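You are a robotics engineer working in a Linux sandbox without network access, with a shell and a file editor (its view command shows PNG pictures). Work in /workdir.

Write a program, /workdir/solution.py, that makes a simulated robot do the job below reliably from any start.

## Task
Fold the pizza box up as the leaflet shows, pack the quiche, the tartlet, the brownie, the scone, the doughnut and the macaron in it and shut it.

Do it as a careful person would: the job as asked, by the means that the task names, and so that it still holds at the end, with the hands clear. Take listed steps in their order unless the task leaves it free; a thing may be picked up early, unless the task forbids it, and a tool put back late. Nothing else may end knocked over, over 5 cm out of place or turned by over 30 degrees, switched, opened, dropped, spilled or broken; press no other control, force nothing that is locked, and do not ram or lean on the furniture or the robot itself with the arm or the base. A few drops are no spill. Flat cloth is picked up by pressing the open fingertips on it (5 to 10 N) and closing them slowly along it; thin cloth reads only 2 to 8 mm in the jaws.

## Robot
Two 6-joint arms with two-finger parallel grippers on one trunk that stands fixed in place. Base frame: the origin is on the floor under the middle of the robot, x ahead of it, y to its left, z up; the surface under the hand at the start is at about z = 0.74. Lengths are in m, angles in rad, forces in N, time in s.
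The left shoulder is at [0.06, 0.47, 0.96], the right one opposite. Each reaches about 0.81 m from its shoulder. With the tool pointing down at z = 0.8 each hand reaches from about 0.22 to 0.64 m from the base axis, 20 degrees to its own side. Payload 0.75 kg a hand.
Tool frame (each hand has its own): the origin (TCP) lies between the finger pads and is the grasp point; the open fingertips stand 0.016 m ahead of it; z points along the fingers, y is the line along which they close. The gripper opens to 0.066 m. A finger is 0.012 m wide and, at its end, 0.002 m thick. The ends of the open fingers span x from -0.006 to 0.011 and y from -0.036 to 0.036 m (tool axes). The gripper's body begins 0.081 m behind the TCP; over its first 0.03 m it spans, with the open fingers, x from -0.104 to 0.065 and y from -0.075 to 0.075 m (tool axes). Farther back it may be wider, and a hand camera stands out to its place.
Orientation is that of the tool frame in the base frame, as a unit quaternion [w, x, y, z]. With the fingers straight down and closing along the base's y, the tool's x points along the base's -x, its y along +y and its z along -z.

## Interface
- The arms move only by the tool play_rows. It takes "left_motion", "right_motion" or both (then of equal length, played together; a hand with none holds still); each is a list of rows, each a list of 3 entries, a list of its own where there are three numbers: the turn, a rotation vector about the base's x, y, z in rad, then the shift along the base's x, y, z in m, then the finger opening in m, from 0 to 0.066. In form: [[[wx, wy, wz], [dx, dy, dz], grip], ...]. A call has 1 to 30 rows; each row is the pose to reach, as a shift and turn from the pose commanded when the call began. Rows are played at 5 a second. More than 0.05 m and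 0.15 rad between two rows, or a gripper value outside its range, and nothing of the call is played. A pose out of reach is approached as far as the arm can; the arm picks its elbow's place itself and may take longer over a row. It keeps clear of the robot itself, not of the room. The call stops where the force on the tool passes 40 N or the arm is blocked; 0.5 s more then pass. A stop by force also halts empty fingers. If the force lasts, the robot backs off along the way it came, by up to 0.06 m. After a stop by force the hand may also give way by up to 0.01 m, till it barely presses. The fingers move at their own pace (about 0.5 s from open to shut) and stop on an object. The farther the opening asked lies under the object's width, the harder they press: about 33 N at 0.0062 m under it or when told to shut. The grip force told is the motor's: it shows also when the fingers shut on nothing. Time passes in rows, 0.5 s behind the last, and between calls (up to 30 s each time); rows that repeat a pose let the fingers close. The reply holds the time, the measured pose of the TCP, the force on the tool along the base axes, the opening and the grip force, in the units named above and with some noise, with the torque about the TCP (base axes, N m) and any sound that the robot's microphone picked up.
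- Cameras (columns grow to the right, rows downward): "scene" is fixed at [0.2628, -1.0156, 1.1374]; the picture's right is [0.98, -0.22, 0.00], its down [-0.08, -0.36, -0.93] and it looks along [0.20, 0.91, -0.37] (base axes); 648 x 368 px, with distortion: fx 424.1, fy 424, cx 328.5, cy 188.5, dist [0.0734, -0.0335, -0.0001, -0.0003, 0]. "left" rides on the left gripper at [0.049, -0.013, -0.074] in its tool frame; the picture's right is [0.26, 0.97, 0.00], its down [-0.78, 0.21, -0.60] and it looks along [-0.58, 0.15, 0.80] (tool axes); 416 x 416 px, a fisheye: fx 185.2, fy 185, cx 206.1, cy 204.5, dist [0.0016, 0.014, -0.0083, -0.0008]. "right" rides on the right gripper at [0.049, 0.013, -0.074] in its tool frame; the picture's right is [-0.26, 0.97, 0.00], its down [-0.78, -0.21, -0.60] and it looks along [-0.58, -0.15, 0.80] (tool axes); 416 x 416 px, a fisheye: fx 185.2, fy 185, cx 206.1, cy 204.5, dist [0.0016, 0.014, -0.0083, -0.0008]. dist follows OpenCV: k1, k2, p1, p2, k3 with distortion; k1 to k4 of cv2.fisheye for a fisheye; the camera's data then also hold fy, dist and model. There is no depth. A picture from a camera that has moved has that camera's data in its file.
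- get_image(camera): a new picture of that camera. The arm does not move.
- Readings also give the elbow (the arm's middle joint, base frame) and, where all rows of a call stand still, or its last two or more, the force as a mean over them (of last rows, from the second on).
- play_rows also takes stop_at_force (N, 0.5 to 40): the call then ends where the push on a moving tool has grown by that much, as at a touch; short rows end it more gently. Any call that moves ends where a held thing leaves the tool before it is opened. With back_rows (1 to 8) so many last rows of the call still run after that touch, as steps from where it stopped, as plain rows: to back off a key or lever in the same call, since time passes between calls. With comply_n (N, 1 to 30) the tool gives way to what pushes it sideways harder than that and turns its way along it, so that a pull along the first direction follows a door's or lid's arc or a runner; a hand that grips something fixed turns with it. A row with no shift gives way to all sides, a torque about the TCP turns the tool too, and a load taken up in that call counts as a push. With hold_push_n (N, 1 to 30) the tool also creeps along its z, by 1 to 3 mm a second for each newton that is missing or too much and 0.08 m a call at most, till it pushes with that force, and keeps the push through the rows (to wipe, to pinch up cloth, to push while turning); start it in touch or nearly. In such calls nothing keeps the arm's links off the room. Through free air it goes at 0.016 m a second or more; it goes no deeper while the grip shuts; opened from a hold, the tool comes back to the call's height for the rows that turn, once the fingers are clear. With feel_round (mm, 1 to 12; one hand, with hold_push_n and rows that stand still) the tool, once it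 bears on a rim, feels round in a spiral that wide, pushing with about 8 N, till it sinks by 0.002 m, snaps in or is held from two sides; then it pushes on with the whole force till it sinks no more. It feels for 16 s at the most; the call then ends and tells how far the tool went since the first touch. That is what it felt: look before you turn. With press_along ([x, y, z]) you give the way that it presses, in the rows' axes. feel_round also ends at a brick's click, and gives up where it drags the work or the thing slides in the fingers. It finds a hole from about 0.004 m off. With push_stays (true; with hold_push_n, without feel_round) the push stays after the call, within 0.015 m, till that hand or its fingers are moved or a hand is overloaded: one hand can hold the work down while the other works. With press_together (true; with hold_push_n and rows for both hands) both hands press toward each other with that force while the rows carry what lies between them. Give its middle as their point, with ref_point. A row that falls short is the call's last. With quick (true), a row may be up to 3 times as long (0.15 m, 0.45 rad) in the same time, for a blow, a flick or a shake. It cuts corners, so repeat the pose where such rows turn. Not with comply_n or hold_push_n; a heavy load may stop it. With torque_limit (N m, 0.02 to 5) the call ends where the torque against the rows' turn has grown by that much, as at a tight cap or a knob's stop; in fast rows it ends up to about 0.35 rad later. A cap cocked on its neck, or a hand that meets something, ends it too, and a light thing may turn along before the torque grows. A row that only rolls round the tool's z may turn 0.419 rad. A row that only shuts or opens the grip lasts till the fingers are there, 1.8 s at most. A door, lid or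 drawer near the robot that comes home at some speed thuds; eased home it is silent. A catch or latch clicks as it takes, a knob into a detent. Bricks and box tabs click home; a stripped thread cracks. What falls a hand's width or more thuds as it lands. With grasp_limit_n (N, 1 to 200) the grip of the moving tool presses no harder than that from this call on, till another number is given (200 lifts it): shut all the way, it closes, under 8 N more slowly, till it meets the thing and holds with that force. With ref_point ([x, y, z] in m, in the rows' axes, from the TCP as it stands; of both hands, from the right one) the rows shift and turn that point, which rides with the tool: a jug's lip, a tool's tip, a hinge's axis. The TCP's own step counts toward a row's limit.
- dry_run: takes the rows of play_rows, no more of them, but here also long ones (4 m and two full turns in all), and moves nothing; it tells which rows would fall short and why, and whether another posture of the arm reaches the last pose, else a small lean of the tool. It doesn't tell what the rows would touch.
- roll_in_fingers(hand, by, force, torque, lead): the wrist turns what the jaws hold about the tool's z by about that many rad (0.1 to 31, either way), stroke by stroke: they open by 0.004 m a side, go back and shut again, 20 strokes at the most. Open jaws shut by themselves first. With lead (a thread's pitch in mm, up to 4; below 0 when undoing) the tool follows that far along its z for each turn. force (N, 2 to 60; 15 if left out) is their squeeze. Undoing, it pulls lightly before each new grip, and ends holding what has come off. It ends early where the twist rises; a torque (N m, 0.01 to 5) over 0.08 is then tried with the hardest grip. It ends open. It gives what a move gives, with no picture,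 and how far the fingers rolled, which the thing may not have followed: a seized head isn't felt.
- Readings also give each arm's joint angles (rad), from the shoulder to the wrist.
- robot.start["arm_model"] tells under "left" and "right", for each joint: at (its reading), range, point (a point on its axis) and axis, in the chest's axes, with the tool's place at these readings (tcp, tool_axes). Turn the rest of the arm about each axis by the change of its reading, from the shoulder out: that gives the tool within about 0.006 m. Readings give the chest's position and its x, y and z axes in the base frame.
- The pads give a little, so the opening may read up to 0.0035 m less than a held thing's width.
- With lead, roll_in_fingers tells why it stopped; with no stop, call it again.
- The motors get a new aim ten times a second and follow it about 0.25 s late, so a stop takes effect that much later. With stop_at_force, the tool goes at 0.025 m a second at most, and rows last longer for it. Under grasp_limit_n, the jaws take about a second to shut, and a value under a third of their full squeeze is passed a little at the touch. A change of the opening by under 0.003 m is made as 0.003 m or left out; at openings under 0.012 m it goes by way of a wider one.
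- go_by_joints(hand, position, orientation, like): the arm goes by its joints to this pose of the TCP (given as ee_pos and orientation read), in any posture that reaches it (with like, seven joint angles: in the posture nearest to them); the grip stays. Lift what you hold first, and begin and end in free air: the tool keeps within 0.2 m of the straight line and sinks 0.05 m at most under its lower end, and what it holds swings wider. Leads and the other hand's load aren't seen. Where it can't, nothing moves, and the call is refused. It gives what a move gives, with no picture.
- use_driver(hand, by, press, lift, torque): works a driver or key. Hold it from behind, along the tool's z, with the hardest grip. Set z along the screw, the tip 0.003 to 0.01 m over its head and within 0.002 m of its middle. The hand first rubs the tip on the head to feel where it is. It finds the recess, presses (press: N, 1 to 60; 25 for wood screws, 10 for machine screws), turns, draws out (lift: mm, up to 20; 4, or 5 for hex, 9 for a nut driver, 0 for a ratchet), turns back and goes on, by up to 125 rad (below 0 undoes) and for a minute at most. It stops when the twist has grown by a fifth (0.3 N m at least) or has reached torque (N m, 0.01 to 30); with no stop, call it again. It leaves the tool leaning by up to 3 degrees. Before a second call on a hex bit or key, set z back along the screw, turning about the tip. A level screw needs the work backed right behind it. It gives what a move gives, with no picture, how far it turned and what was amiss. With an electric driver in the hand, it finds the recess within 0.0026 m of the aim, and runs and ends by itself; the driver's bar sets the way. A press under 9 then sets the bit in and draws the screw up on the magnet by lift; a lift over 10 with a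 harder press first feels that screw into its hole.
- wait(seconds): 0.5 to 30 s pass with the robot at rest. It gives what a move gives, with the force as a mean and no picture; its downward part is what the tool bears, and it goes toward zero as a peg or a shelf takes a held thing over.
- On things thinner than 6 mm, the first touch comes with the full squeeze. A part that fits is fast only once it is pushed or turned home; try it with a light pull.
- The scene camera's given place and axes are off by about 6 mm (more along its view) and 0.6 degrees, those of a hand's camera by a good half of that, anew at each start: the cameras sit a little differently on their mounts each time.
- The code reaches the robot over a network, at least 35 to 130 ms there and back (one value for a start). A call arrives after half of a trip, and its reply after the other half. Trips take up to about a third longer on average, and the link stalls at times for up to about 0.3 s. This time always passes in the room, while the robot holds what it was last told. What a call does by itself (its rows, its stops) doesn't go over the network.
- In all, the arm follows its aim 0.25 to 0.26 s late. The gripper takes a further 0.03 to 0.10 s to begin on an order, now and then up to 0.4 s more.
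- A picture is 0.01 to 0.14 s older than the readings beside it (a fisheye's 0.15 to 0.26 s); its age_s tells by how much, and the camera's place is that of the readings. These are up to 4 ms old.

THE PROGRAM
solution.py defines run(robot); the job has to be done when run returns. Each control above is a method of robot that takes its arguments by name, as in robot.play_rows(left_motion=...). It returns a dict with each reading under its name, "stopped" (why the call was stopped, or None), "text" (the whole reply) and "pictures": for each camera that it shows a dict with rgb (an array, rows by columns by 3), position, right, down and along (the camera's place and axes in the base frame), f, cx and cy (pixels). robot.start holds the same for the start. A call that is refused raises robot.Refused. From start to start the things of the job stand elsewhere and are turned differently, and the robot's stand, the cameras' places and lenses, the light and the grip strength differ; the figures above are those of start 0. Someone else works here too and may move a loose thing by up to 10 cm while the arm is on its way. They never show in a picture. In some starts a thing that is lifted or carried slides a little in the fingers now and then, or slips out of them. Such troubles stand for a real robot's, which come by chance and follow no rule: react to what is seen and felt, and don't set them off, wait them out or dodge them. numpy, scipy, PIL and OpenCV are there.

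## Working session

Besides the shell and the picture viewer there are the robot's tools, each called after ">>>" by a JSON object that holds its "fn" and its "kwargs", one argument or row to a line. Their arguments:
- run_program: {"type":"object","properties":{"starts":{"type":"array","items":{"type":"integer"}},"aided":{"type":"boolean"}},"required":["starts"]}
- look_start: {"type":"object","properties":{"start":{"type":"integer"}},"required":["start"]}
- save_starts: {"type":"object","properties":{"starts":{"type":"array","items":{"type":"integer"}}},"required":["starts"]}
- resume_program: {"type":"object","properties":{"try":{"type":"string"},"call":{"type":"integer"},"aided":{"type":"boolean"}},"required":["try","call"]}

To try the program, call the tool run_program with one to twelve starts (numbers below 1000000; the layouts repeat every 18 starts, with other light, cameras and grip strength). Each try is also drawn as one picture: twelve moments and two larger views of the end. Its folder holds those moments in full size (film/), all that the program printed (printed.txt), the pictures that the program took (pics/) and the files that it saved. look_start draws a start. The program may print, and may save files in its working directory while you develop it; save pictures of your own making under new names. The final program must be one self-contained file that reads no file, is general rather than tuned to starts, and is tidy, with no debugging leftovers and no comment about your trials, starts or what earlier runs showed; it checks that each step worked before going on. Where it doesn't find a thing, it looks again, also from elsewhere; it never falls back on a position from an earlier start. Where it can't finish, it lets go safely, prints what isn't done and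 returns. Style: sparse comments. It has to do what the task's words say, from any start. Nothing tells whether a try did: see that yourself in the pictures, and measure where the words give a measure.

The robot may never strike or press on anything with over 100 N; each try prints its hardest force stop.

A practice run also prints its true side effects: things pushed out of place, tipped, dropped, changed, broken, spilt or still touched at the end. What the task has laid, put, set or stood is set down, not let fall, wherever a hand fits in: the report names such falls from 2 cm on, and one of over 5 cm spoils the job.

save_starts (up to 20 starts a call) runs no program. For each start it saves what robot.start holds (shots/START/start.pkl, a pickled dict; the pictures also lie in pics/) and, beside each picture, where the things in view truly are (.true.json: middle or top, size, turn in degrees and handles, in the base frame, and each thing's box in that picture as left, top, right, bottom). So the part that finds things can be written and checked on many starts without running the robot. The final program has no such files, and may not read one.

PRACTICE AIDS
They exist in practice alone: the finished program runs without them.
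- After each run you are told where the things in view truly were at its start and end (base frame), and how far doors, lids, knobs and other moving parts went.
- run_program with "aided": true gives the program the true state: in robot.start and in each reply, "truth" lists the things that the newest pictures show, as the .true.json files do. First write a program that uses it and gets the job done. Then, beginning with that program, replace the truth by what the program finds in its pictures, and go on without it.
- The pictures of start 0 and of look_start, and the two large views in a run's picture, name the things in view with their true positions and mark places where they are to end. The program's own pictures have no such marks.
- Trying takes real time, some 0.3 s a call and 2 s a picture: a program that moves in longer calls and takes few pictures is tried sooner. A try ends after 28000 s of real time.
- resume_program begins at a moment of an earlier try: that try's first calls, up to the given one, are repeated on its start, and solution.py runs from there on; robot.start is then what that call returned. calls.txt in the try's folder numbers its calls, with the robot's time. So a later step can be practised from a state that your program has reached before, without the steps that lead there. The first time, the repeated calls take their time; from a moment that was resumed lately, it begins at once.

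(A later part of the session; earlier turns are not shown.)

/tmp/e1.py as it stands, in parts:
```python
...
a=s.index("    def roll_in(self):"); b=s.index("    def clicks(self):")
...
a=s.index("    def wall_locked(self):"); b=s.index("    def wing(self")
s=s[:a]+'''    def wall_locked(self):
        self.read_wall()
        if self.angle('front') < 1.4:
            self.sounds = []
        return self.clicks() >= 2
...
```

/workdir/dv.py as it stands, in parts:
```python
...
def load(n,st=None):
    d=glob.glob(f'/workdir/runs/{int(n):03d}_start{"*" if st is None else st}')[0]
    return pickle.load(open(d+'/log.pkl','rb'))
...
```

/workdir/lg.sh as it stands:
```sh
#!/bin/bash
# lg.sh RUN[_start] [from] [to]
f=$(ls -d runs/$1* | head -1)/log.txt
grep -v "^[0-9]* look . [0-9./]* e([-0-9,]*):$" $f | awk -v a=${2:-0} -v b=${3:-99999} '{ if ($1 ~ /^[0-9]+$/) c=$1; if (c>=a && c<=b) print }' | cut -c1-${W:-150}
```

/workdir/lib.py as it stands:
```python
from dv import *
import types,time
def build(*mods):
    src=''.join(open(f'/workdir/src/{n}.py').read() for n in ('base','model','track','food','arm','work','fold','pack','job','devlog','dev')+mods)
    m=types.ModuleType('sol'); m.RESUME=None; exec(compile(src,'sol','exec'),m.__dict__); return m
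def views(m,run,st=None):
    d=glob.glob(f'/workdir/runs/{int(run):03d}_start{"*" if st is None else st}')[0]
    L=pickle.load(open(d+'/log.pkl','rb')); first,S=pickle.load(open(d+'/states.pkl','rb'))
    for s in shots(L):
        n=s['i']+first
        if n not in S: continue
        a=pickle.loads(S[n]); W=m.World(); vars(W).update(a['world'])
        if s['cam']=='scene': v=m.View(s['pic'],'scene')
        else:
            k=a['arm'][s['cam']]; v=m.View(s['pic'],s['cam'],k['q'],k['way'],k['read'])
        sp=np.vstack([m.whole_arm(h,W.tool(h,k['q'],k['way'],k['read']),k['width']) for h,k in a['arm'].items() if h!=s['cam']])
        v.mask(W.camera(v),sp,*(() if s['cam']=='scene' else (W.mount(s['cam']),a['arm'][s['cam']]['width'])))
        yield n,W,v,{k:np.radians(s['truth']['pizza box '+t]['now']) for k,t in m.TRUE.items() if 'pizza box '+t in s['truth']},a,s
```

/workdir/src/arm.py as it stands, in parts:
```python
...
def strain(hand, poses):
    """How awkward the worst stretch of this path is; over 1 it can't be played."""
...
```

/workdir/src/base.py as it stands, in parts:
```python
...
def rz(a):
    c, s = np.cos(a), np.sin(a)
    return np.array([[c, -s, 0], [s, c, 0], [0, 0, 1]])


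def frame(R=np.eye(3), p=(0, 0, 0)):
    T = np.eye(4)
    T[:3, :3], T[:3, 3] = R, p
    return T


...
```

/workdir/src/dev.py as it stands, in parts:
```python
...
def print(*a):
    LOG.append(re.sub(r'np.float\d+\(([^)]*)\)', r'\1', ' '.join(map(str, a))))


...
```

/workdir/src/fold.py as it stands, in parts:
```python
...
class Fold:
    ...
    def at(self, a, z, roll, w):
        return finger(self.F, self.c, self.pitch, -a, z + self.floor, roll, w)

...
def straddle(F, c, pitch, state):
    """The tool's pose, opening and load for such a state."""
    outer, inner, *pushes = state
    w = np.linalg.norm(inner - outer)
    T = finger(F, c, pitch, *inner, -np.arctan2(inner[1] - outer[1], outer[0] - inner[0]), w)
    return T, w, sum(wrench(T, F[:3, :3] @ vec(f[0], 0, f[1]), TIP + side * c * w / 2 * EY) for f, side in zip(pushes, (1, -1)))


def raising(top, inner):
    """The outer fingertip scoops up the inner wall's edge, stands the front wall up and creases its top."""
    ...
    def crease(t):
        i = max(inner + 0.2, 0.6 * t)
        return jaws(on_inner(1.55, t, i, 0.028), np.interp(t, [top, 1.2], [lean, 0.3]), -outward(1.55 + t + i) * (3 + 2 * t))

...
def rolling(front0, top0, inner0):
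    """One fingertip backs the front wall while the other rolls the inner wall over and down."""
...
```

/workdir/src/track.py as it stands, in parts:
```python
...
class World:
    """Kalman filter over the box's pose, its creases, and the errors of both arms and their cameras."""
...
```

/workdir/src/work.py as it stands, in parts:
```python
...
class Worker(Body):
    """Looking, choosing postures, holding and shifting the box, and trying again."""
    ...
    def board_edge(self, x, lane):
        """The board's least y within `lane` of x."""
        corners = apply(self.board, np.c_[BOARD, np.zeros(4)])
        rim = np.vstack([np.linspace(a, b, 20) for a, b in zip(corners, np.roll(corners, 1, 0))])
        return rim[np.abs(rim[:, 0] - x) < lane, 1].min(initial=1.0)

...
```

```bash
cd /workdir; cat > t33.py <<'E'
from lib import *
import json
m=build()
W=m.World()
def best(states,spots):
    return min(m.strain('left',[m.straddle(W.crease('front',s),c,p,st)[0] for st in states[::2]]) for c in (-1,1) for p in np.arange(-.6,.61,.1) for s in spots)
for name,states,spots in (('raise',m.raising(.1,.15),(0,-.015)),('roll',m.rolling(.9,.7,.35),(-.06,))):
    print(name)
    for x in (.35,.37,.39):
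        out=[]
        for y in (-.21,-.19,-.17,-.15,-.13):
            W.x[W.at['box']]=(x,y,0); out.append('%.1f'%best(states,spots))
        print(x,*out)
for k in range(18):
    t={a['name']:a for f in glob.glob(f'shots/{k}/pics/*.true.json') for a in (lambda j: j if isinstance(j,list) else j['things'])(json.load(open(f)))}
    b=t['pastry board']; T=m.frame(m.rz(np.radians(b['yaw'])),b['centre'])
    class F: board=T
    print(k,*['%.3f'%m.Worker.board_edge(F,x,l) for x,l in ((.39,.16),(.39,.115),(.37,.115),(.35,.115),(.39,.05),(.37,.05))],end=' | ' if k%2==0 else '\n')
E
python3 t33.py; W=150 ./lg.sh 072_start7 100 282 | grep -v "touch\|chose right -1 0.0 0.0\|catch\|bend" | sed -E 's/ F\([-0-9,]*\)//g'
```

```text
raise
0.35 1.6 1.0 0.7 0.3 0.1
0.37 1.6 1.1 0.7 0.4 0.2
0.39 1.6 1.3 0.9 0.5 0.3
roll
0.35 0.8 0.8 0.6 0.5 0.4
0.37 0.9 0.9 0.7 0.5 0.3
0.39 0.9 0.9 0.8 0.6 0.5
0 0.125 0.145 1.000 1.000 1.000 1.000 | 1 0.077 0.079 0.082 0.088 0.093 0.096
2 0.027 0.058 0.073 0.089 0.104 0.120 | 3 0.084 0.096 0.099 0.106 0.112 0.115
4 0.117 0.117 0.117 0.117 0.117 0.117 | 5 0.098 0.126 0.140 0.147 0.168 0.175
6 0.055 0.055 0.252 1.000 1.000 1.000 | 7 0.146 0.165 0.176 0.187 0.198 0.209
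102 look r 0.94/151 e(-5,3,0) [s-~83 lead 35]: s-=83 fe-=0 be-=0 box(434,-210,741,-1,t0)
102 == side+:
  chose right side- -1 0.0 cost 0.00 strain 0.00
109 put at [ 0.405 -0.21   0.   ]: box(410,-211,741,-1,t0) r(-1,-1,-0) w40 g0
121 look r 0.93/108 e(-4,-4,1) [s+~5 lead 2]:
124 look r 0.96/186 e(-5,1,-0) [s+~5 lead 56]:
124 == side+:
136 look r 0.91/109 e(-3,-3,1) [s+~33 lead 1 !]: s+=26
139 look r 0.95/169 e(-6,0,-0) [s+~24 lead 1]:
142 look r 0.95/170 e(-8,2,-0) [s+~20 lead 1 !]:
142 == side+:
155 look r 0.92/108 e(-4,-1,1) [s+~39 lead 3]: s+=40
155 == side+:
  chose right -1 -0.15 0.03 cost 0.68 strain 0.44
  stop right in row 6 (right hand): the held thing left the tool;
169 nipped: s+=154 fe+=-55 be+=-55 box(392,-218,741,-2,t0) r(-4,1,-3) w9 g17
172 look r 0.77/109 e(-5,-1,0) [s+~91 lead 26] [fe+~0 !] [be+~0 !]: s+=92 fe+=-31 be+=-31 box(387,-217,741,-1,t0)
172 == back ear-:
  chose right -1 0.0 0 cost 0.02 strain 0.02
  chose left [0.   0.07] 0.8 cost 1.31 strain 0.81
  doubts {'side+': (91, 91)}
177 look l 0.82/146 e(-4,-1,0) [fe+~0 !]:
181 pinned: l(1,2,1) w0 g26
  doubts {'side+': (90, 79)}
184 look r 0.54/150 0.53/144 0.55/162 e(-4,1,-1) [s+~79 !] [fe+~0 !]:
186 ear 44: be-=44 r(1,-2,1) w45 g0
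187 ear 108: s-=90 be-=113 r(0,-0,0) w49 g0
188 ear 172: s-=85 be-=172 r(-1,0,-0) w9 g11
  doubts {'side+': (81, 81)}
191 look r 0.70/178 e(-6,2,0) [fe+~0 !] [be-~90 lead -1]: s-=83 be-=89
191 == back ear+:
  chose right -1 0.0 0 cost 0.00 strain 0.00
  chose left [0.   0.07] 0.8 cost 1.28 strain 0.78
  doubts {'side+': (82, 82)}
198 look l 0.82/138 e(-4,-1,-1) [s+~82 !] [fe+~0 !]:
202 pinned: box(389,-221,741,-1,t0) l(2,-2,2) w0 g26
  doubts {'side+': (83, 83)}
205 look r 0.73/83 e(-6,-1,0) [s+~83 !] [fe+~0 !] [be+~0 !]:
209 ear 44: s+=99 be+=9 r(7,-19,9) w44 g2
back ear+: the ear is in the way
218 look r 0.86/138 e(-2,-2,-1) [s+~86 !] [be+~93 lead 1 !]: s+=92 be+=-1 box(382,-208,742,0,t0)
  doubts {'side+': (90, 90)}
221 look r 0.71/212 e(-4,1,-1) [be+~83 lead -1 !]:
221 == front ear+:
  chose right side- -1 0.0 cost 0.00 strain 0.00
224 look r 0.53/114 0.90/132 e(-8,0,-0):
228 put at [ 0.39 -0.21  0.  ]: box(395,-210,742,1,t0) r(-0,-0,-0) w40 g0
229 look r 0.90/194 e(-14,-0,-1) [s+~86 !] [s-~90 !]:
  chose right 1 0.3 -0.15 cost 0.72 strain 0.26
  chose left [-0.05  0.19] 0.4 cost 0.10 strain 0.00
234 look l 0.69/199 e(-12,0,0) [s+~86 !] [s-~89 !] [fe+~0 !]:
236 pinned: l(1,1,2) w0 g26
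239 look r 0.93/113 e(-7,1,-1) [s+~85 !] [s-~89 !] [fe+~0 !] [be+~83 !]:
241 ear 44: s+=84 fe+=-22 r(0,0,-5) w44 g0
242 ear 108: s+=85 fe+=-24 r(-1,-1,-4) w49 g0
243 ear 172: s+=92 r(-0,1,-2) w10 g0
246 look r 0.91/224 e(-7,2,-0) [fe+~97 lead 1 !] [be+~83 !]: fe+=-20
251 look r 0.87/141 e(-5,1,-1) [fe+~83 lead 3 !]:
254 look r 0.91/144 e(-9,2,-1) [fe+~83 lead 3 !] [be+~83 !]:
254 == front ear-:
  chose right -1 0.0 0 cost 0.00 strain 0.00
  chose left [0.05 0.19] 0.4 cost 0.57 strain 0.39
259 look l 0.84/146 e(-7,0,-1) [fe+~83 !]:
263 pinned: l(2,-1,3) w0 g26
266 look r 0.70/113 e(3,4,-1) [fe+~83 !]:
268 ear 44: s-=89 fe-=40 r(-9,4,-0) w44 g0
269 ear 108: s-=91 fe-=106 r(-4,1,-1) w49 g0
270 ear 172: s-=86 fe-=161 box(403,-212,742,3,t0) r(1,-2,-0) w18 g1
273 look r 0.83/106 e(-5,3,-0) [fe+~83 !] [fe-~87 lead 12]: s-=83 fe-=86 box(394,-204,742,0,t0)
  wall (126, -8.0, 16.0, 8.0) (60, -8.0, 56.0, 35.0)
280 look l 0.66/200 e(4,8,-1) [fe+~84 !] [front~-8 !] [top~16 !] [inner~8 !]:
280 == front wall:
  chose right 1 0.0 -0.02 cost 1.93 strain 1.15Traceback (most recent call last):
  File "/workdir/t33.py", line 16, in <module>
    b=t['pastry board']; T=m.frame(m.rz(np.radians(b['yaw'])),b['centre'])
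      ~^^^^^^^^^^^^^^^^
KeyError: 'pastry board'
```

```bash
cd /workdir && wc -l src/*.py && cat mk.py && cat src/job.py
```

```text
   282 src/arm.py
   129 src/arm_v1.py
   198 src/arm_v2.py
   169 src/base.py
    85 src/dev.py
    55 src/devlog.py
    11 src/e10.py
    22 src/e11.py
     7 src/e12.py
    23 src/e13.py
    20 src/e14.py
    18 src/e15.py
    24 src/e16.py
     6 src/e17.py
    13 src/e18.py
     9 src/e19.py
     6 src/e20.py
     9 src/e21.py
    26 src/e22.py
    16 src/e23.py
    13 src/e24.py
    13 src/e25.py
    16 src/e26.py
     6 src/e27.py
    16 src/e28.py
    20 src/e29.py
     7 src/e30.py
     6 src/e31.py
    37 src/e32.py
    28 src/e33.py
    37 src/e34.py
    47 src/exp1.py
    45 src/exp2.py
    26 src/exp3.py
    26 src/exp4.py
    33 src/exp5.py
    29 src/exp6.py
    70 src/exp7.py
    73 src/exp8.py
    25 src/exp9.py
   121 src/f1.py
    75 src/f2.py
     7 src/f3.py
    92 src/f4.py
   113 src/f5.py
   160 src/f6.py
   242 src/fold.py
    62 src/food.py
   336 src/job.py
   332 src/job_v1.py
     7 src/m2.py
    21 src/m3.py
     6 src/m4.py
     5 src/main.py
   106 src/model.py
   136 src/pack.py
   454 src/track.py
   273 src/track_v1.py
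   395 src/track_v2.py
   264 src/work.py
    25 src/x1.py
    15 src/x2.py
  4948 total
#!/usr/bin/env python3
import sys,glob,pickle,base64,py_compile
args=sys.argv[1:]; res=None
if '-r' in args:
    i=args.index('-r'); run,call=args[i+1],int(args[i+2]); del args[i:i+3]
    d=glob.glob(f'/workdir/runs/{run}*')[0]
    first,st=pickle.load(open(d+'/states.pkl','rb'))
    log=pickle.load(open(d+'/log.pkl','rb'))
    if log[call-first][0]=='play_rows' and call-1 in st:
        a,b=pickle.loads(st[call]),pickle.loads(st[call-1])
        for h in a['arm']:
            for k in ('way','wanted','goal','load','grip','extra'): a['arm'][h][k]=b['arm'][h][k]
        st[call]=pickle.dumps(a)
    res=base64.b64encode(pickle.dumps((call,st[call]))).decode(); print(d)
src=''.join(open(f'/workdir/src/{n}.py').read() for n in ['base','model','track','food','arm','work','fold','pack','job','devlog','dev']+args)
open('/workdir/solution.py','w').write(src+f'\n\nRESUME = {res!r}\n')
py_compile.compile('/workdir/solution.py',doraise=True)


EARS = ('back ear-', 'back ear+', 'front ear+', 'front ear-')
LID = ('back', 'lid', 'flap')


class Job(Packer):
    def fold(self, name, want, hold=0):
        flat = Fold(self, name, 'right', 1, 0, 0).flat
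        self.park('left')
        how = self.choose(product(['right'], (-1, 1), PITCHES, SPOTS[name.strip('+-')]),
                          lambda *k: Fold(self, name, *k).path(want),
                          lambda hand, c, pitch, s: abs(pitch) * (8 if flat else 0.7) + 3 * abs(s),
                          skip=[n for n in NAMES if name in lineage(n)], width=0.04)
        Fold(self, name, *how).bend(want, hold)

    def side(self, name):
        self.put(*((0.385, 0.42) if name == 'side-' else (0.37, 0.41)), -0.21, 0.23)
        self.fold(name, 2.5, 10)

    def ear(self, name):
        self.put(0.385, 0.4, -0.21, 0.23)

        def at(hand, *k):
            return ear_pose(self.world, name, *k)

        def path(*k):
            return [at(*k, -0.3, 0.045)[0]] + [at(*k, angle)[0] for angle in (-0.3, 1.5, 3)]

        for hand in HANDS:
            self.park(hand)
        how = self.choose(product(['right'], (-1, 1), PITCHES, (0, 0.15, -0.15, 0.3, -0.3)), path,
                          lambda hand, c, pitch, roll: 0.8 * abs(pitch) + 1.5 * abs(roll),
                          skip=[name, 'side' + name[-1]], width=0.04)
        hand = how[0]
        self.pin(OTHER[hand], [(0, 0.04), (0, 0.07)] if name[0] == 'b' else [(0, 0.19), (-0.05, 0.19), (0.05, 0.19)], path(*how))
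        self.travel(hand, *at(*how, -0.3, 0.045))
        self.look(hand)
        self.move(hand, *at(*how, -0.3), exact=0.003)
        self.expect(name, 1.57)
        for angles in np.split(np.linspace(-0.2, 3, 24), 3):
            self.play(hand, *zip(*[at(*how, a) for a in angles]), grasp_limit_n=15)
            tell(self, f'ear {np.degrees(angles[-1]):.0f}', hand)  #dev
            if self.miss(hand) > 0.014:
                raise Trouble('the ear is in the way')
        poses, widths = zip(*[at(*how, a, 0, True) for a in np.r_[np.linspace(3, 1.2, 14)[1:], 1.2]],
                            at(*how, 1.2, 0.02, True), at(*how, 1.2, 0.05))
        self.play(hand, poses, (self.arm[hand].grip,) + widths[:-1], free=True)
        self.lift_off(OTHER[hand])
        self.glance(hand)

    def lift_top(self):
        self.put(0.385, 0.4, -0.21, 0.23)
        self.fold('top', 0.95)

    def work_wall(self, states, spots=(0, -0.015, 0.015)):
        """Pin the box and bring the left hand to the second of the states that `states` gives."""
        def path(hand, c, pitch, s):
            return [straddle(self.world.crease('front', s), c, pitch, state)[0] for state in states()[::2]]

        self.park('right')
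        _, c, pitch, s = how = self.choose(product(['left'], (-1, 1), np.arange(-0.6, 0.61, 0.1), spots), path,
                                           lambda hand, c, pitch, s: abs(pitch) + 5 * abs(s), margin=-1)
        self.pin('right', [(0, -0.07)], path(*how))
        self.travel('left', *straddle(self.world.crease('front', s), c, pitch, states()[0])[:2])
        self.look('left')
        at, states = partial(straddle, self.world.crease('front', s), c, pitch), states()
        self.move('left', *at(states[1])[:2], exact=0.002)
        return at, states[1:]

    def follow(self, at, states, firm):
        """Take the left hand's fingertips through these states."""
        for a, b in zip(states, states[1:]):
            self.play('left', *zip(*[at(a + t * (b - a)) for t in (1 / 3, 2 / 3, 1)]), firm=firm, grasp_limit_n=200)
            tell(self, f'step (w{at(b)[1] * 1e3:.0f})', 'left')  #dev
            if self.miss('left') > 0.018:
                raise Trouble('the card does not give way')

    def raise_front(self):
        self.put(0.385, 0.4, -0.17, 0.245)
        at, states = self.work_wall(lambda: raising(self.world.angles['top'], self.world.angles['inner']))
        for name, angle, spread in zip(WALL, (0.9, 0.7, 0.35), (0.3, 0.3, 0.1)):
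            self.expect(name, angle, spread)
        with suppress(Trouble):
            self.follow(at, states[:6], 0)
            self.follow(at, states[5:], 0.5)
            self.take(self.robot.wait(seconds=6))
        away = (-0.028, 0.058), (-0.02, 0.07), (-0.005, 0.078), (0.012, 0.082), (0.03, 0.085), (0.05, 0.09)
        self.play('left', [at(jaws(vec(*p), 0.3))[0] for p in away], free=True)
        self.lift_off('right')

    def roll_in(self):
        self.put(0.375, 0.4, -0.14, 0.22)
        at, states = self.work_wall(lambda: rolling(*[self.world.angles[n] for n in WALL]), [-0.06])
        self.expect('front', 0.9)
        self.follow(at, states, 0.6)
        self.pinch_wall(at)
        self.unsure = {}
        for name, angle, spread in zip(WALL, (1.55, 1.15, 2.0), (0.04, 0.2, 0.2)):
            self.world.set_angle(name, angle, spread)
        self.lift_off('right', 0.07)
        self.hold_wall('right', 16, (0.06, 0.075), (0.4, 0.5, 0.6, 0.7), 0.0)
        top, low = self.arm['right'].goal, self.arm['left'].pose
        for force in (14, 20, 26):
            if self.clicks() < 2:
                self.play('right', [top] * 2, loads=wrench(top, -(force + 4) * EZ))
                self.play('left', [raised(low, -0.003)] * 3, loads=wrench(low, -force * EZ))
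                tell(self, f'drag {force}', HANDS)  #dev
        self.play('left', [self.arm['left'].pose] * 3, 0.03)
        self.play('right', [top] * 3, loads=wrench(top, -28 * EZ))
        tell(self, 'home', HANDS)  #dev
        self.lift_off('right', 0.04)
        self.park('right')
        self.lift_off('left', 0.06)

    def pinch_wall(self, at):
        """Shut the left hand on the rolled wall; rocking it helps the tabs over the base."""
        def pose(tilt, w):
            return at(jaws(vec(0.0015 + 0.03 * max(0, -tilt), 0.022), tilt, w=w))[0]

        arm, widths = self.arm['left'], np.repeat([0.022, 0.016, 0.008], 2)
        for _ in range(3):
            self.play('left', [pose(tilt, 0.026) for tilt in (0.05, -0.03, -0.12, -0.12)], 0.026, firm=0.3)
            self.play('left', [pose(-0.12, max(w, 0.013)) for w in widths], widths, firm=0.3)
            tell(self, 'closed', 'left')  #dev
            for tilt in (-0.06, 0, 0.06, 0.12):
                if arm.width > 0.011:
                    self.play('left', [pose(tilt, arm.width)] * 3, 0.0)
                    tell(self, f'rock {tilt}', 'left')  #dev
            if 0.006 < arm.width < 0.012:
                self.play('left', [pose(0, arm.width)] * 3, 0.0)
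                self.play('left', [arm.pose] * 4, 0.0, grasp_limit_n=12)
                tell(self, 'light', 'left')  #dev
                return
        raise Trouble('the inner wall does not close')

    def hold_wall(self, hand, force, spots=(0,), leans=(0.6,), width=OPEN):
        """Press the fingertips on the top of the front wall."""
        def path(hand, u, lean, pitch):
            R = rx(SIGN[hand] * lean) @ ry(pitch) @ aim(-EZ, -SIGN[hand] * EY)
            return [self.world.box @ standing(R, vec(u, 0.098, z)) for z in (0.09, 0.061, 0.0525)]

        how = self.choose(product([hand], spots, leans, [0] if width else (0, 0.1, 0.2, 0.3)), path,
                          lambda hand, u, lean, pitch: lean + pitch, margin=0.018, width=width, skip=NAMES)
        self.travel(hand, path(*how)[0], width)
        self.look(hand)
        self.move(hand, path(*how)[1], exact=0.0015)
        self.bear_down(hand, path(*how)[2], force)
        tell(self, 'on wall', hand)  #dev

    def press_home(self):
        self.put(0.375, 0.42, -0.14, 0.15)
        self.park('right')
        self.hold_wall('left', 28, leans=(0.3, 0.4, 0.5, 0.6))
        self.lift_off('left', 0.06)

    def clicks(self):
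        return ' '.join(self.sounds).count('click')

    def read_wall(self):
        """See the front wall from behind and from before."""
        views = []
        for hand in HANDS:
            self.clear(hand)
        for hand, v in (('right', -0.02), ('left', 0.13)):
            self.travel(hand, self.vantages([hand], apply(self.world.box, (0, v, 0.03)), 0.13)[0][1], OPEN)
            views.append(self.calibrate(self.picture(hand)))
        self.world.loosen(0.01, 0.04)
        score = self.world.fit_wall(views)
        print('  wall', *[k for i, k in enumerate(self.world.leads['wall']) if i == 0 or np.abs(np.subtract(k, self.world.leads['wall'][0])[1:]).max() > 15][:2])  #dev
        looked(self, views[1], [(score, self.world.expected)], ())  #dev
        if score < 0.5:
            raise Trouble('the front wall is not made out')
        self.unsure = {}

    def wall_locked(self):
        self.read_wall()
        if self.angle('front') < 1.4:
            self.sounds = []
        return self.clicks() >= 2

    def front_wall(self):
        front, over = self.angle('front'), self.angle('top', 'inner')
        if front > 1.4:
            self.press_home()
        elif front > 0.4 and over > 0.45:
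            self.roll_in()
        elif over + 2 * front > 0.17:
            self.raise_front()
        else:
            self.lift_top()

    def wing(self, name):
        self.put(*((0.41, 0.425, -0.13, 0.15) if name == 'wing-' else (0.39, 0.42, -0.09, 0.15, -0.5)))
        self.fold(name, 3.1)

    def flap(self):
        self.put(0.375, 0.425, -0.14, 0.15)
        self.fold('flap', 1.75)

    def over_lid(self, c, pitch, point, roll, w=0.0):
        return finger(self.world.crease('back'), c, pitch, *point, roll, w)

    def lift_lid(self):
        """Crease the back wall by lifting the lid at its flap, so that a finger fits under it."""
        def at(hand, c, pitch, k, out=0.0):
            back, lid, flap = [self.world.angles[n] for n in LID]
            back, lid = back + k * (1.05 - back), lid + k * (0.25 - lid)
            return self.over_lid(c, pitch, on_flap(back, lid, flap, 0.018 + out, 0), back + lid + flap - np.pi / 2)

        self.put(*PACKING)
        self.park('right')
        self.hold_wall('left', 12)
        how = self.choose(product(['right'], (-1, 1), PITCHES), lambda *k: [at(*k, 0, 0.05)] + [at(*k, x) for x in (0, 0.5, 1)],
                          lambda hand, c, pitch: abs(pitch), margin=-1)
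        self.travel('right', at(*how, 0, 0.05), 0.04)
        self.look('right')
        self.move('right', at(*how, 0), exact=0.003)
        self.play('right', [self.arm['right'].goal] * 7, 0.0, grasp_limit_n=12)
        tell(self, 'gripped', 'right')  #dev
        if self.arm['right'].width < 0.001:
            raise Trouble('the flap is not held')
        poses = [at(*how, k) for k in np.r_[np.linspace(0, 1, 15)[1:], np.linspace(1, 0.2, 10)[1:]]]
        away = poses[-1:] * 3 + [at(*how, 0.2, out) for out in (0.02, 0.04, 0.06)]
        self.expect('back', 0.25, 0.2)
        self.play('right', poses)
        self.play('right', away, 0.04, free=True)
        self.lift_off('left')
        self.glance('right')

    def swing_lid(self):
        """Sweep the lid up and over from behind, till the right hand's fingers hold both it and the back wall."""
        start = self.angle('back', 'lid')

        def at(hand, c, pitch, total, out=0.0):
            lid = max(min(0.2, total - 0.25), 0, min(self.world.angles['lid'], total - 0.2), total - np.pi / 2)
            tilt = np.interp(total, [0.2, 0.5, 1.2, 1.9, 2.6], [0.88, 1.05, 1.0, 0.75, 0.65])
            r = np.interp(total, [0.2, 0.5, 1.2, 1.9], [0.178, 0.165, 0.15, 0.06]) + out
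            w = np.interp(total, [1.1, 1.8], [0, OPEN])
            return self.over_lid(c, pitch, np.maximum(on_lid(total - lid, lid, r, 0.001), (-1, 0.005)), -tilt, w), w

        self.park('right')
        self.hold_wall('left', 12)
        totals = np.linspace(start - 0.15, 2.7, 12)
        how = self.choose(product(['right'], (-1, 1), PITCHES), lambda *k: [at(*k, t)[0] for t in totals],
                          lambda hand, c, pitch: 2 * abs(pitch), margin=-1)
        T, w = at(*how, totals[0], 0.07 * (start < 1))
        self.travel('right', raised(T, 0.03), w)
        self.look('right')
        self.move('right', at(*how, totals[0], 0.037 * (start < 1))[0], exact=0.003)
        self.move('right', at(*how, totals[0])[0])
        marks = [totals[0]] + [t for t in (0.6, 1.2, 1.9, 2.2, 2.5) if t > start] + [2.7]
        self.expect('back', 1.0, 0.4)
        self.expect('lid', 0.5, 0.4)
        for a, b in zip(marks, marks[1:]):
            if b == marks[-1]:
                T = self.arm['left'].goal
                self.play('left', [raised(T, 0.003)] + line(T, frame(p=(0, 0.06, 0.06)) @ T), free=True)
            self.play('right', *zip(*[at(*how, t) for t in np.linspace(a, b, 9)[1:]]), firm=0.5)
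            tell(self, f'lid {np.degrees(b):.0f}', 'right')  #dev
            if self.miss('right') > 0.018:
                raise Trouble('the lid is stuck')
        self.unsure = {}
        self.world.set_angle('back', 1.55, 0.05)
        self.world.set_angle('lid', 1.05, 0.08)

    def tuck(self):
        """Take the lid over from the right hand with the left, and guide the flap in behind the front wall."""
        def at(state):
            return straddle(self.world.crease('back'), c, pitch, state)

        states = pressing(0.9), tucking(1.25, self.world.angles['flap'] - 0.2), tucking(1.37, 1.95), pressing(1.6)
        _, c, pitch = self.choose(product(['left'], (-1, 1), PITCHES),
                                  lambda hand, *k: [straddle(self.world.crease('back'), *k, state)[0] for state in states],
                                  lambda hand, c, pitch: abs(pitch), margin=-1)
        self.travel('left', *at(jaws(vec(-0.228, 0.15), -0.65))[:2])
        self.look('left')
        lid, flap = self.world.angles['lid'], self.world.angles['flap']
        self.move('left', raised(self.arm['left'].goal, 0.04))
        self.move('left', *at(pressing(lid - 0.15))[:2])
        self.move('left', *at(tucking(1.25, flap - 0.2))[:2], step=0.01, exact=0.002)
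        tell(self, 'on lid', HANDS)  #dev
        self.expect('flap', 1.2, 0.5)
        self.follow(at, [tucking(1.25, a, push=(a - flap) / (1.9 - flap)) for a in np.linspace(flap, 1.9, 4)], 0.5)
        self.unsure = {}
        for name, angle, spread in zip(LID, (1.55, 1.27, 1.85), (0.05, 0.05, 0.1)):
            self.world.set_angle(name, angle, spread)
        self.look('left')
        self.follow(at, [tucking(1.25, 1.9), tucking(1.31, 1.95), tucking(1.37, 1.95), tucking(1.42, 1.9, 0.018, 0.6)], 0.5)
        self.follow(at, [tucking(1.42, 1.9, 0.018, 0.6), pressing(1.42)], 0)
        self.world.set_angle('lid', 1.43, 0.05)
        self.expect('flap', 1.35, 0.4)
        self.look('left')
        if self.world.angles['flap'] < 1.3:
            raise Trouble('the flap is outside')
        self.follow(at, [pressing(lid, force) for lid, force in ((1.42, 2), (1.52, 4), (1.61, 7))], 0)

    def shut(self):
        try:
            if self.angle('back', 'lid') < 2.75:
                self.put(*PACKING)
                self.swing_lid()
            self.tuck()
            self.take(self.robot.wait(seconds=15))
        except Trouble:
            for name, angle in zip(LID, (0.9, 0.8, 1.0)):
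                self.expect(name, angle, 0.35)
            raise
        self.move('right', backed(raised(self.arm['right'].goal, 0.01), 0.08))
        self.move('left', raised(self.arm['left'].goal, 0.1), step=0.01)
        self.unsure = {}
        for hand in HANDS:
            self.park(hand)
        self.take(self.robot.wait(seconds=10))
        for name in LID:
            self.expect(name, 1.5, 0.1 if name == 'flap' else 0.3)

    def begin(self):
        pictures = self.robot.start['pictures']
        self.discover([self.view(pictures[c], c) for c in ('scene', 'right', 'left')])

    def work(self):
        self.attempt('finding the box', lambda: self.board is not None, self.begin, 3)
        for name in ('side-', 'side+'):
            self.attempt(name, lambda: self.angle(name) > 1.3, partial(self.side, name))
        for name in EARS:
            self.attempt(name, lambda: self.angle(name) > 1.42, partial(self.ear, name))
        self.attempt('front wall', self.wall_locked, self.front_wall, 10)
        self.attempt('flap', lambda: self.angle('flap') > 0.75, self.flap)
        for name in ('wing-', 'wing+'):
            self.attempt(name, lambda: self.angle(name) > 1.48, partial(self.wing, name))
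        self.attempt('lifting the lid', lambda: self.angle('back') > 0.12, self.lift_lid)
        self.pack_all()
        self.attempt('shutting the lid', lambda: self.angle('back', 'lid') > 3.0, self.shut, 4)
        for hand in HANDS:
            self.park(hand)
```

```bash
cd /workdir && cat src/work.py
```

```text
PARKED = {h: frame(aim(-EZ, -EX), (0.28, -s * 0.33, 0.98)) for h, s in SIGN.items()}
PITCHES = np.arange(-0.6, 0.61, 0.15)
CORNER = 0.0049 * EX


class Failed(Exception):
    """A step can't be done."""


def leaning(hand, point, tilt, spin=0.0):
    """Tool axes that lean away from the shoulder, with the jaws level and the camera underneath."""
    out = rz(spin) @ unit((point - SHOULDER[hand]) * [1, 1, 0])
    return aim(out * np.sin(tilt) - EZ * np.cos(tilt), -out)


def standing(R, point):
    """The tool pose that has the low edge of its fingertips at `point`."""
    return held(R, point, TIP - CORNER * np.clip(8 * R[2, 0], -1, 1))


class Worker(Body):
    """Looking, choosing postures, holding and shifting the box, and trying again."""

    def __init__(self, robot):
        super().__init__(robot)
        self.unsure, self.board, self.food = {}, None, {}

    def calibrate(self, view):
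        if view.hand != 'scene':
            self.world.arrive(view.hand, view.q)
            arm = self.arm[view.hand]
            if min(arm.width, arm.grip) > 0.03 and arm.squeeze < 2:
                self.world.see_fingers(view, arm.width)
        return view

    def study(self, view, spans=(0, 0.05, 0.13)):
        """Fit the box to a picture, also allowing that it has been moved; false if it isn't seen."""
        world = self.world
        self.calibrate(view)
        world.loosen()
        x, P = world.x, world.P
        best = 0.35, x, P, None
        tried = []  #dev
        for span in spans:
            world.x, world.P = x.copy(), P.copy()
            if span > 0.1:
                world.loosen(0.05, 0.2)
            score, settled = world.fit(view, self.unsure, span)
            tried.append((score, world.expected))  #dev
            score -= 1.5 * span + 0.01 * max(0, world.surprise(x, P) - 8)
            best = max(best, (score, world.x, world.P, settled), key=lambda k: k[0])
            if best[0] > 0.6:
                break
        _, world.x, world.P, settled = best
        doubts = world.doubtful(view) - {*self.unsure, *WALL} if settled is not None and view.hand != 'scene' else ()
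        if doubts:
            before, score = (world.x, world.P), world.agreement(view)
            world.x, world.P = world.x.copy(), world.P.copy()
            was = world.angles  #dev
            world.loosen(0.01, 0.02)
            if world.fit(view, {n: (world.angles[n], 0.3) for n in doubts})[0] < score + 0.05:
                world.x, world.P = before
            print('  doubts', {n: (round(np.degrees(was[n])), round(np.degrees(world.angles[n]))) for n in doubts})  #dev
        looked(self, view, tried, settled)  #dev
        self.unsure = {n: guess for n, guess in self.unsure.items() if n not in (settled or ())}
        return settled is not None

    def look(self, hand):
        """Check that the box is where the move was planned for."""
        before = self.world.get('box')
        if not self.study(self.picture(hand)):
            raise Trouble('the box is not seen')
        if np.abs((self.world.get('box') - before) * (1, 1, 0.12)).max() > 0.025:
            raise Trouble('the box has moved')

    def glance(self, hand, **guesses):
        """See what a move has done to the box."""
        self.world.loosen(0.01, 0.04)
        if not self.study(self.picture(hand)):
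            self.survey()

    def expect(self, name, angle, spread=0.3):
        self.unsure[name] = angle, spread
        self.world.set_angle(name, angle, 0.01)

    def vantages(self, hands, point, distance=0.15, lean=0.5):
        """Poses to look at a point from, the easiest first."""
        poses = [(h, held(leaning(h, point, tilt, spin), point, distance * EZ), abs(tilt - lean) + 0.3 * abs(spin))
                 for h, tilt, spin in product(hands, (0.2, 0.55, 0.9), (0, -0.8, 0.8))]
        rated = [(self.cost(h, [T], margin=0.04, tips=0) + bias, h, T) for h, T, bias in poses]
        return [(h, T) for cost, h, T in sorted(rated, key=lambda k: k[0]) if cost < 3]

    def survey(self):
        """Look at the box from one side after another, till it and the creases last worked on are known."""
        frames, seen = self.world.frames(), False
        name = next(iter(self.unsure), 'base')
        point = apply(frames[name], vec(*np.mean(PANELS[name][3], 0), 0))
        for hand in HANDS:
            self.clear(hand)
        for k, (hand, T) in enumerate(self.vantages(HANDS, point)[:4]):
            self.park(OTHER[hand])
            self.travel(hand, T, OPEN)
            seen |= self.study(self.picture(hand))
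            if seen and (k or not self.unsure):
                break
        if not seen:
            for hand in HANDS:
                self.park(hand)
            self.discover([self.picture(c) for c in ('scene', 'right', 'left')])
        self.unsure = {}

    def discover(self, views):
        """Find the box anywhere before the robot, and the board."""
        world = self.world
        world.forget(world.at['box'], (0.42, -0.18, 0), 0.1)
        world.forget(world.at['box'], world.locate(views, 0.24), (0.02, 0.02, 0.05))
        if sum(self.study(view, (0, 0.08)) for view in views) < 2:
            raise Trouble('the box is not found')
        self.board = find_board(world, views)
        self.obstruct()

    def obstruct(self, *leave):
        """List what the hands have to keep off, besides the box."""
        ring = np.array([(np.cos(a), np.sin(a)) for a in np.arange(8) * np.pi / 4])
        beyond_box = frame(ry(np.pi / 2), (0.6, -0.3, TABLE + 0.1)), np.array([(.1, -.25), (.1, .25), (-.1, .25), (-.1, -.25)])
        self.fixtures = [beyond_box, (self.board if self.food else raised(self.board, 0.026), BOARD)]
        self.fixtures += [(frame(p=p + k * PASTRIES[n][1] * EZ), ring * 0.027)
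                          for n, (p, _) in self.food.items() if n not in leave for k in (0.3, 1)]

    def angle(self, *names):
        """The sum of these creases' angles, as seen."""
        if set(names) & set(self.unsure):
            self.survey()
        return sum(self.world.angles[n] for n in names)

    def attempt(self, what, done, action, tries=12):
        for _ in range(tries):
            try:
                if done():
                    return
                tell(self, f'== {what}')  #dev
                action()
            except Trouble as trouble:
                print(f'{what}: {trouble}')
                self.recover()
        if not done():
            raise Failed(what)

    def recover(self):
        for _ in range(2):
            try:
                return self.survey()
            except Trouble as trouble:
                print(f'looking again: {trouble}')

    def clear(self, hand):
        """Let go and draw back, if the hand is down at the work."""
        arm = self.arm[hand]
        T = arm.pose
        if T[2, 3] < TABLE + 0.07 or self.room(hand, [T], arm.width) < 0.005:
            with suppress(Trouble):
                wider = arm.width + 0.015 * (arm.grip > 0 or arm.width > 0.001)
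                self.play(hand, [raised(T, 0.004)] * 6, [arm.grip] * 3 + [wider] * 3)
            with suppress(Trouble):
                self.play(hand, through([T, backed(T, 0.06), frame(p=(0, -0.02 * SIGN[hand], 0.03)) @ backed(T, 0.06)]))

    def park(self, hand):
        if np.linalg.norm(self.arm[hand].pose[:3, 3] - PARKED[hand][:3, 3]) > 0.04:
            self.travel(hand, PARKED[hand])

    def choose(self, options, path, bias, margin=0.004, **room):
        """The option (a hand, and more) whose path is easiest and clearest."""
        rated = []
        for option in sorted(options, key=lambda k: bias(*k)):
            if rated and bias(*option) > min(rated)[0]:
                break
            poses = path(*option)
            rated.append((self.cost(option[0], poses, margin=margin, **room) + bias(*option), len(rated), option, poses))
        cost, _, option, poses = min(rated)
        print('  chose', *[np.round(k, 2) if not isinstance(k, str) else k for k in option], f'cost {cost:.2f} strain {strain(option[0], poses):.2f}')  #dev
        if strain(option[0], poses) > 1.3:
            raise Trouble('out of reach')
        return option

    def bear_down(self, hand, T, force):
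        self.play(hand, [T] * 4, loads=[wrench(T, -f * EZ) for f in np.linspace(2, force, 4)])
        arm = self.arm[hand]
        higher = apply(arm.pose, TIP)[2] - apply(T, TIP)[2]
        if abs(higher) > 0.003: print(f'  touch {higher * 1e3:.0f}')  #dev
        if higher < -0.002:
            self.play(hand, [raised(T, max(higher, -0.008))] * 2, loads=wrench(T, -force * EZ))

    def lift_off(self, hand, height=0.08):
        T = self.arm[hand].goal
        self.play(hand, [raised(T, 0.002)] + line(T, raised(T, height)), free=True)

    def pin(self, hand, spots, busy):
        """Hold the box down with a fingertip, away from the poses `busy` of the other hand."""
        others = np.vstack([balls(OTHER[hand], T, OPEN) for T in busy])

        def path(hand, spot, tilt):
            point = apply(self.world.box, (*spot, 0.001))
            T = standing(leaning(hand, point, tilt), point)
            return [raised(T, 0.06), raised(T, 0.006), T]

        def bias(*k):
            return abs(k[2] - 0.3) + 30 * max(0, 0.04 - gap(balls(hand, path(*k)[2], 0), others))

        self.park(OTHER[hand])
        how = self.choose(product([hand], spots, np.arange(0, 0.81, 0.1)), path, bias, width=0)
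        self.travel(hand, path(*how)[0], 0.0)
        self.look(hand)
        self.move(hand, path(*how)[1], exact=0.002)
        self.bear_down(hand, path(*how)[2], 15)
        tell(self, 'pinned', hand)  #dev

    def board_edge(self, x, lane):
        """The board's least y within `lane` of x."""
        corners = apply(self.board, np.c_[BOARD, np.zeros(4)])
        rim = np.vstack([np.linspace(a, b, 20) for a, b in zip(corners, np.roll(corners, 1, 0))])
        return rim[np.abs(rim[:, 0] - x) < lane, 1].min(initial=1.0)

    def put(self, near, far, y, room, heading=0.0):
        """See that the box is between two x, at y but `room` short of the board, and turned to `heading` if it has a wall to turn it by."""
        for _ in range(3):
            x0, y0, yaw = self.world.get('box')
            walls = [n for n in ('side-', 'side+') if self.angle(n) > 1.15]
            x, turn = np.clip(x0, near + 0.005, far - 0.005), heading if walls else yaw
            y1 = min(y, self.board_edge(x, 0.16 + 0.1 * abs(turn)) - room - 0.04 * abs(turn))
            if near - 0.007 < x0 < far + 0.007 and -0.015 < y0 - y1 < 0.02 and abs(yaw - turn) < 0.1:
                return
            stops = [(x0, min(y0, y1), yaw), (x, min(y0, y1), turn), (x, y1, turn)]
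            boxes = [frame(rz(a), (x, y, TABLE + CARD / 2)) for x, y, a in stops]
            self.park('left')
            self.pull(walls, boxes) if walls else self.drag(boxes)
            self.world.forget(self.world.at['box'], stops[-1], (0.02, 0.02, 0.1))
            tell(self, f'put at {np.round(stops[-1], 3)}', 'right')  #dev
            self.glance('right')

    def drag(self, boxes):
        """Slide the flat blank through these poses under a fingertip."""
        self.pin('right', [(np.clip(0.36 - boxes[0][0, 3], -0.02, 0.04), 0)], [PARKED['left']])
        hold = inv(self.world.box) @ self.arm['right'].goal
        poses = through([box @ hold for box in [self.world.box] + boxes], 0.012)
        self.play('right', poses, loads=[wrench(T, -12 * EZ) for T in poses])
        self.lift_off('right')

    def pull(self, walls, boxes):
        """Slide the box through these poses by one of its side walls."""
        def path(hand, wall, c, pitch):
            first, hold = [held(rx(pitch) @ aim(-EZ, c * EY), vec(u if wall == 'side+' else -u, 0, 0.028))
                           for u in (0.0965 + 0.04 * np.cos(self.world.angles[wall]), 0.0965)]
            return [raised(self.world.box @ first, 0.05)] + [box @ hold for box in [self.world.box] + boxes]

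        how = self.choose(product(['right'], walls, (-1, 1), PITCHES), path, lambda *k: abs(k[3]), margin=-1)
        self.travel('right', path(*how)[0], 0.04)
        self.look('right')
        poses = path(*how)[1:]
        self.play('right', [raised(path(*how)[0], -0.02), poses[0]], free=True)
        self.play('right', poses[:1] * 3, 0.0, grasp_limit_n=20)
        self.play('right', through(poses, 0.01, 0.04), free=True)
        self.play('right', poses[-1:] * 3 + line(poses[-1], raised(poses[-1], 0.07)), 0.04)
```

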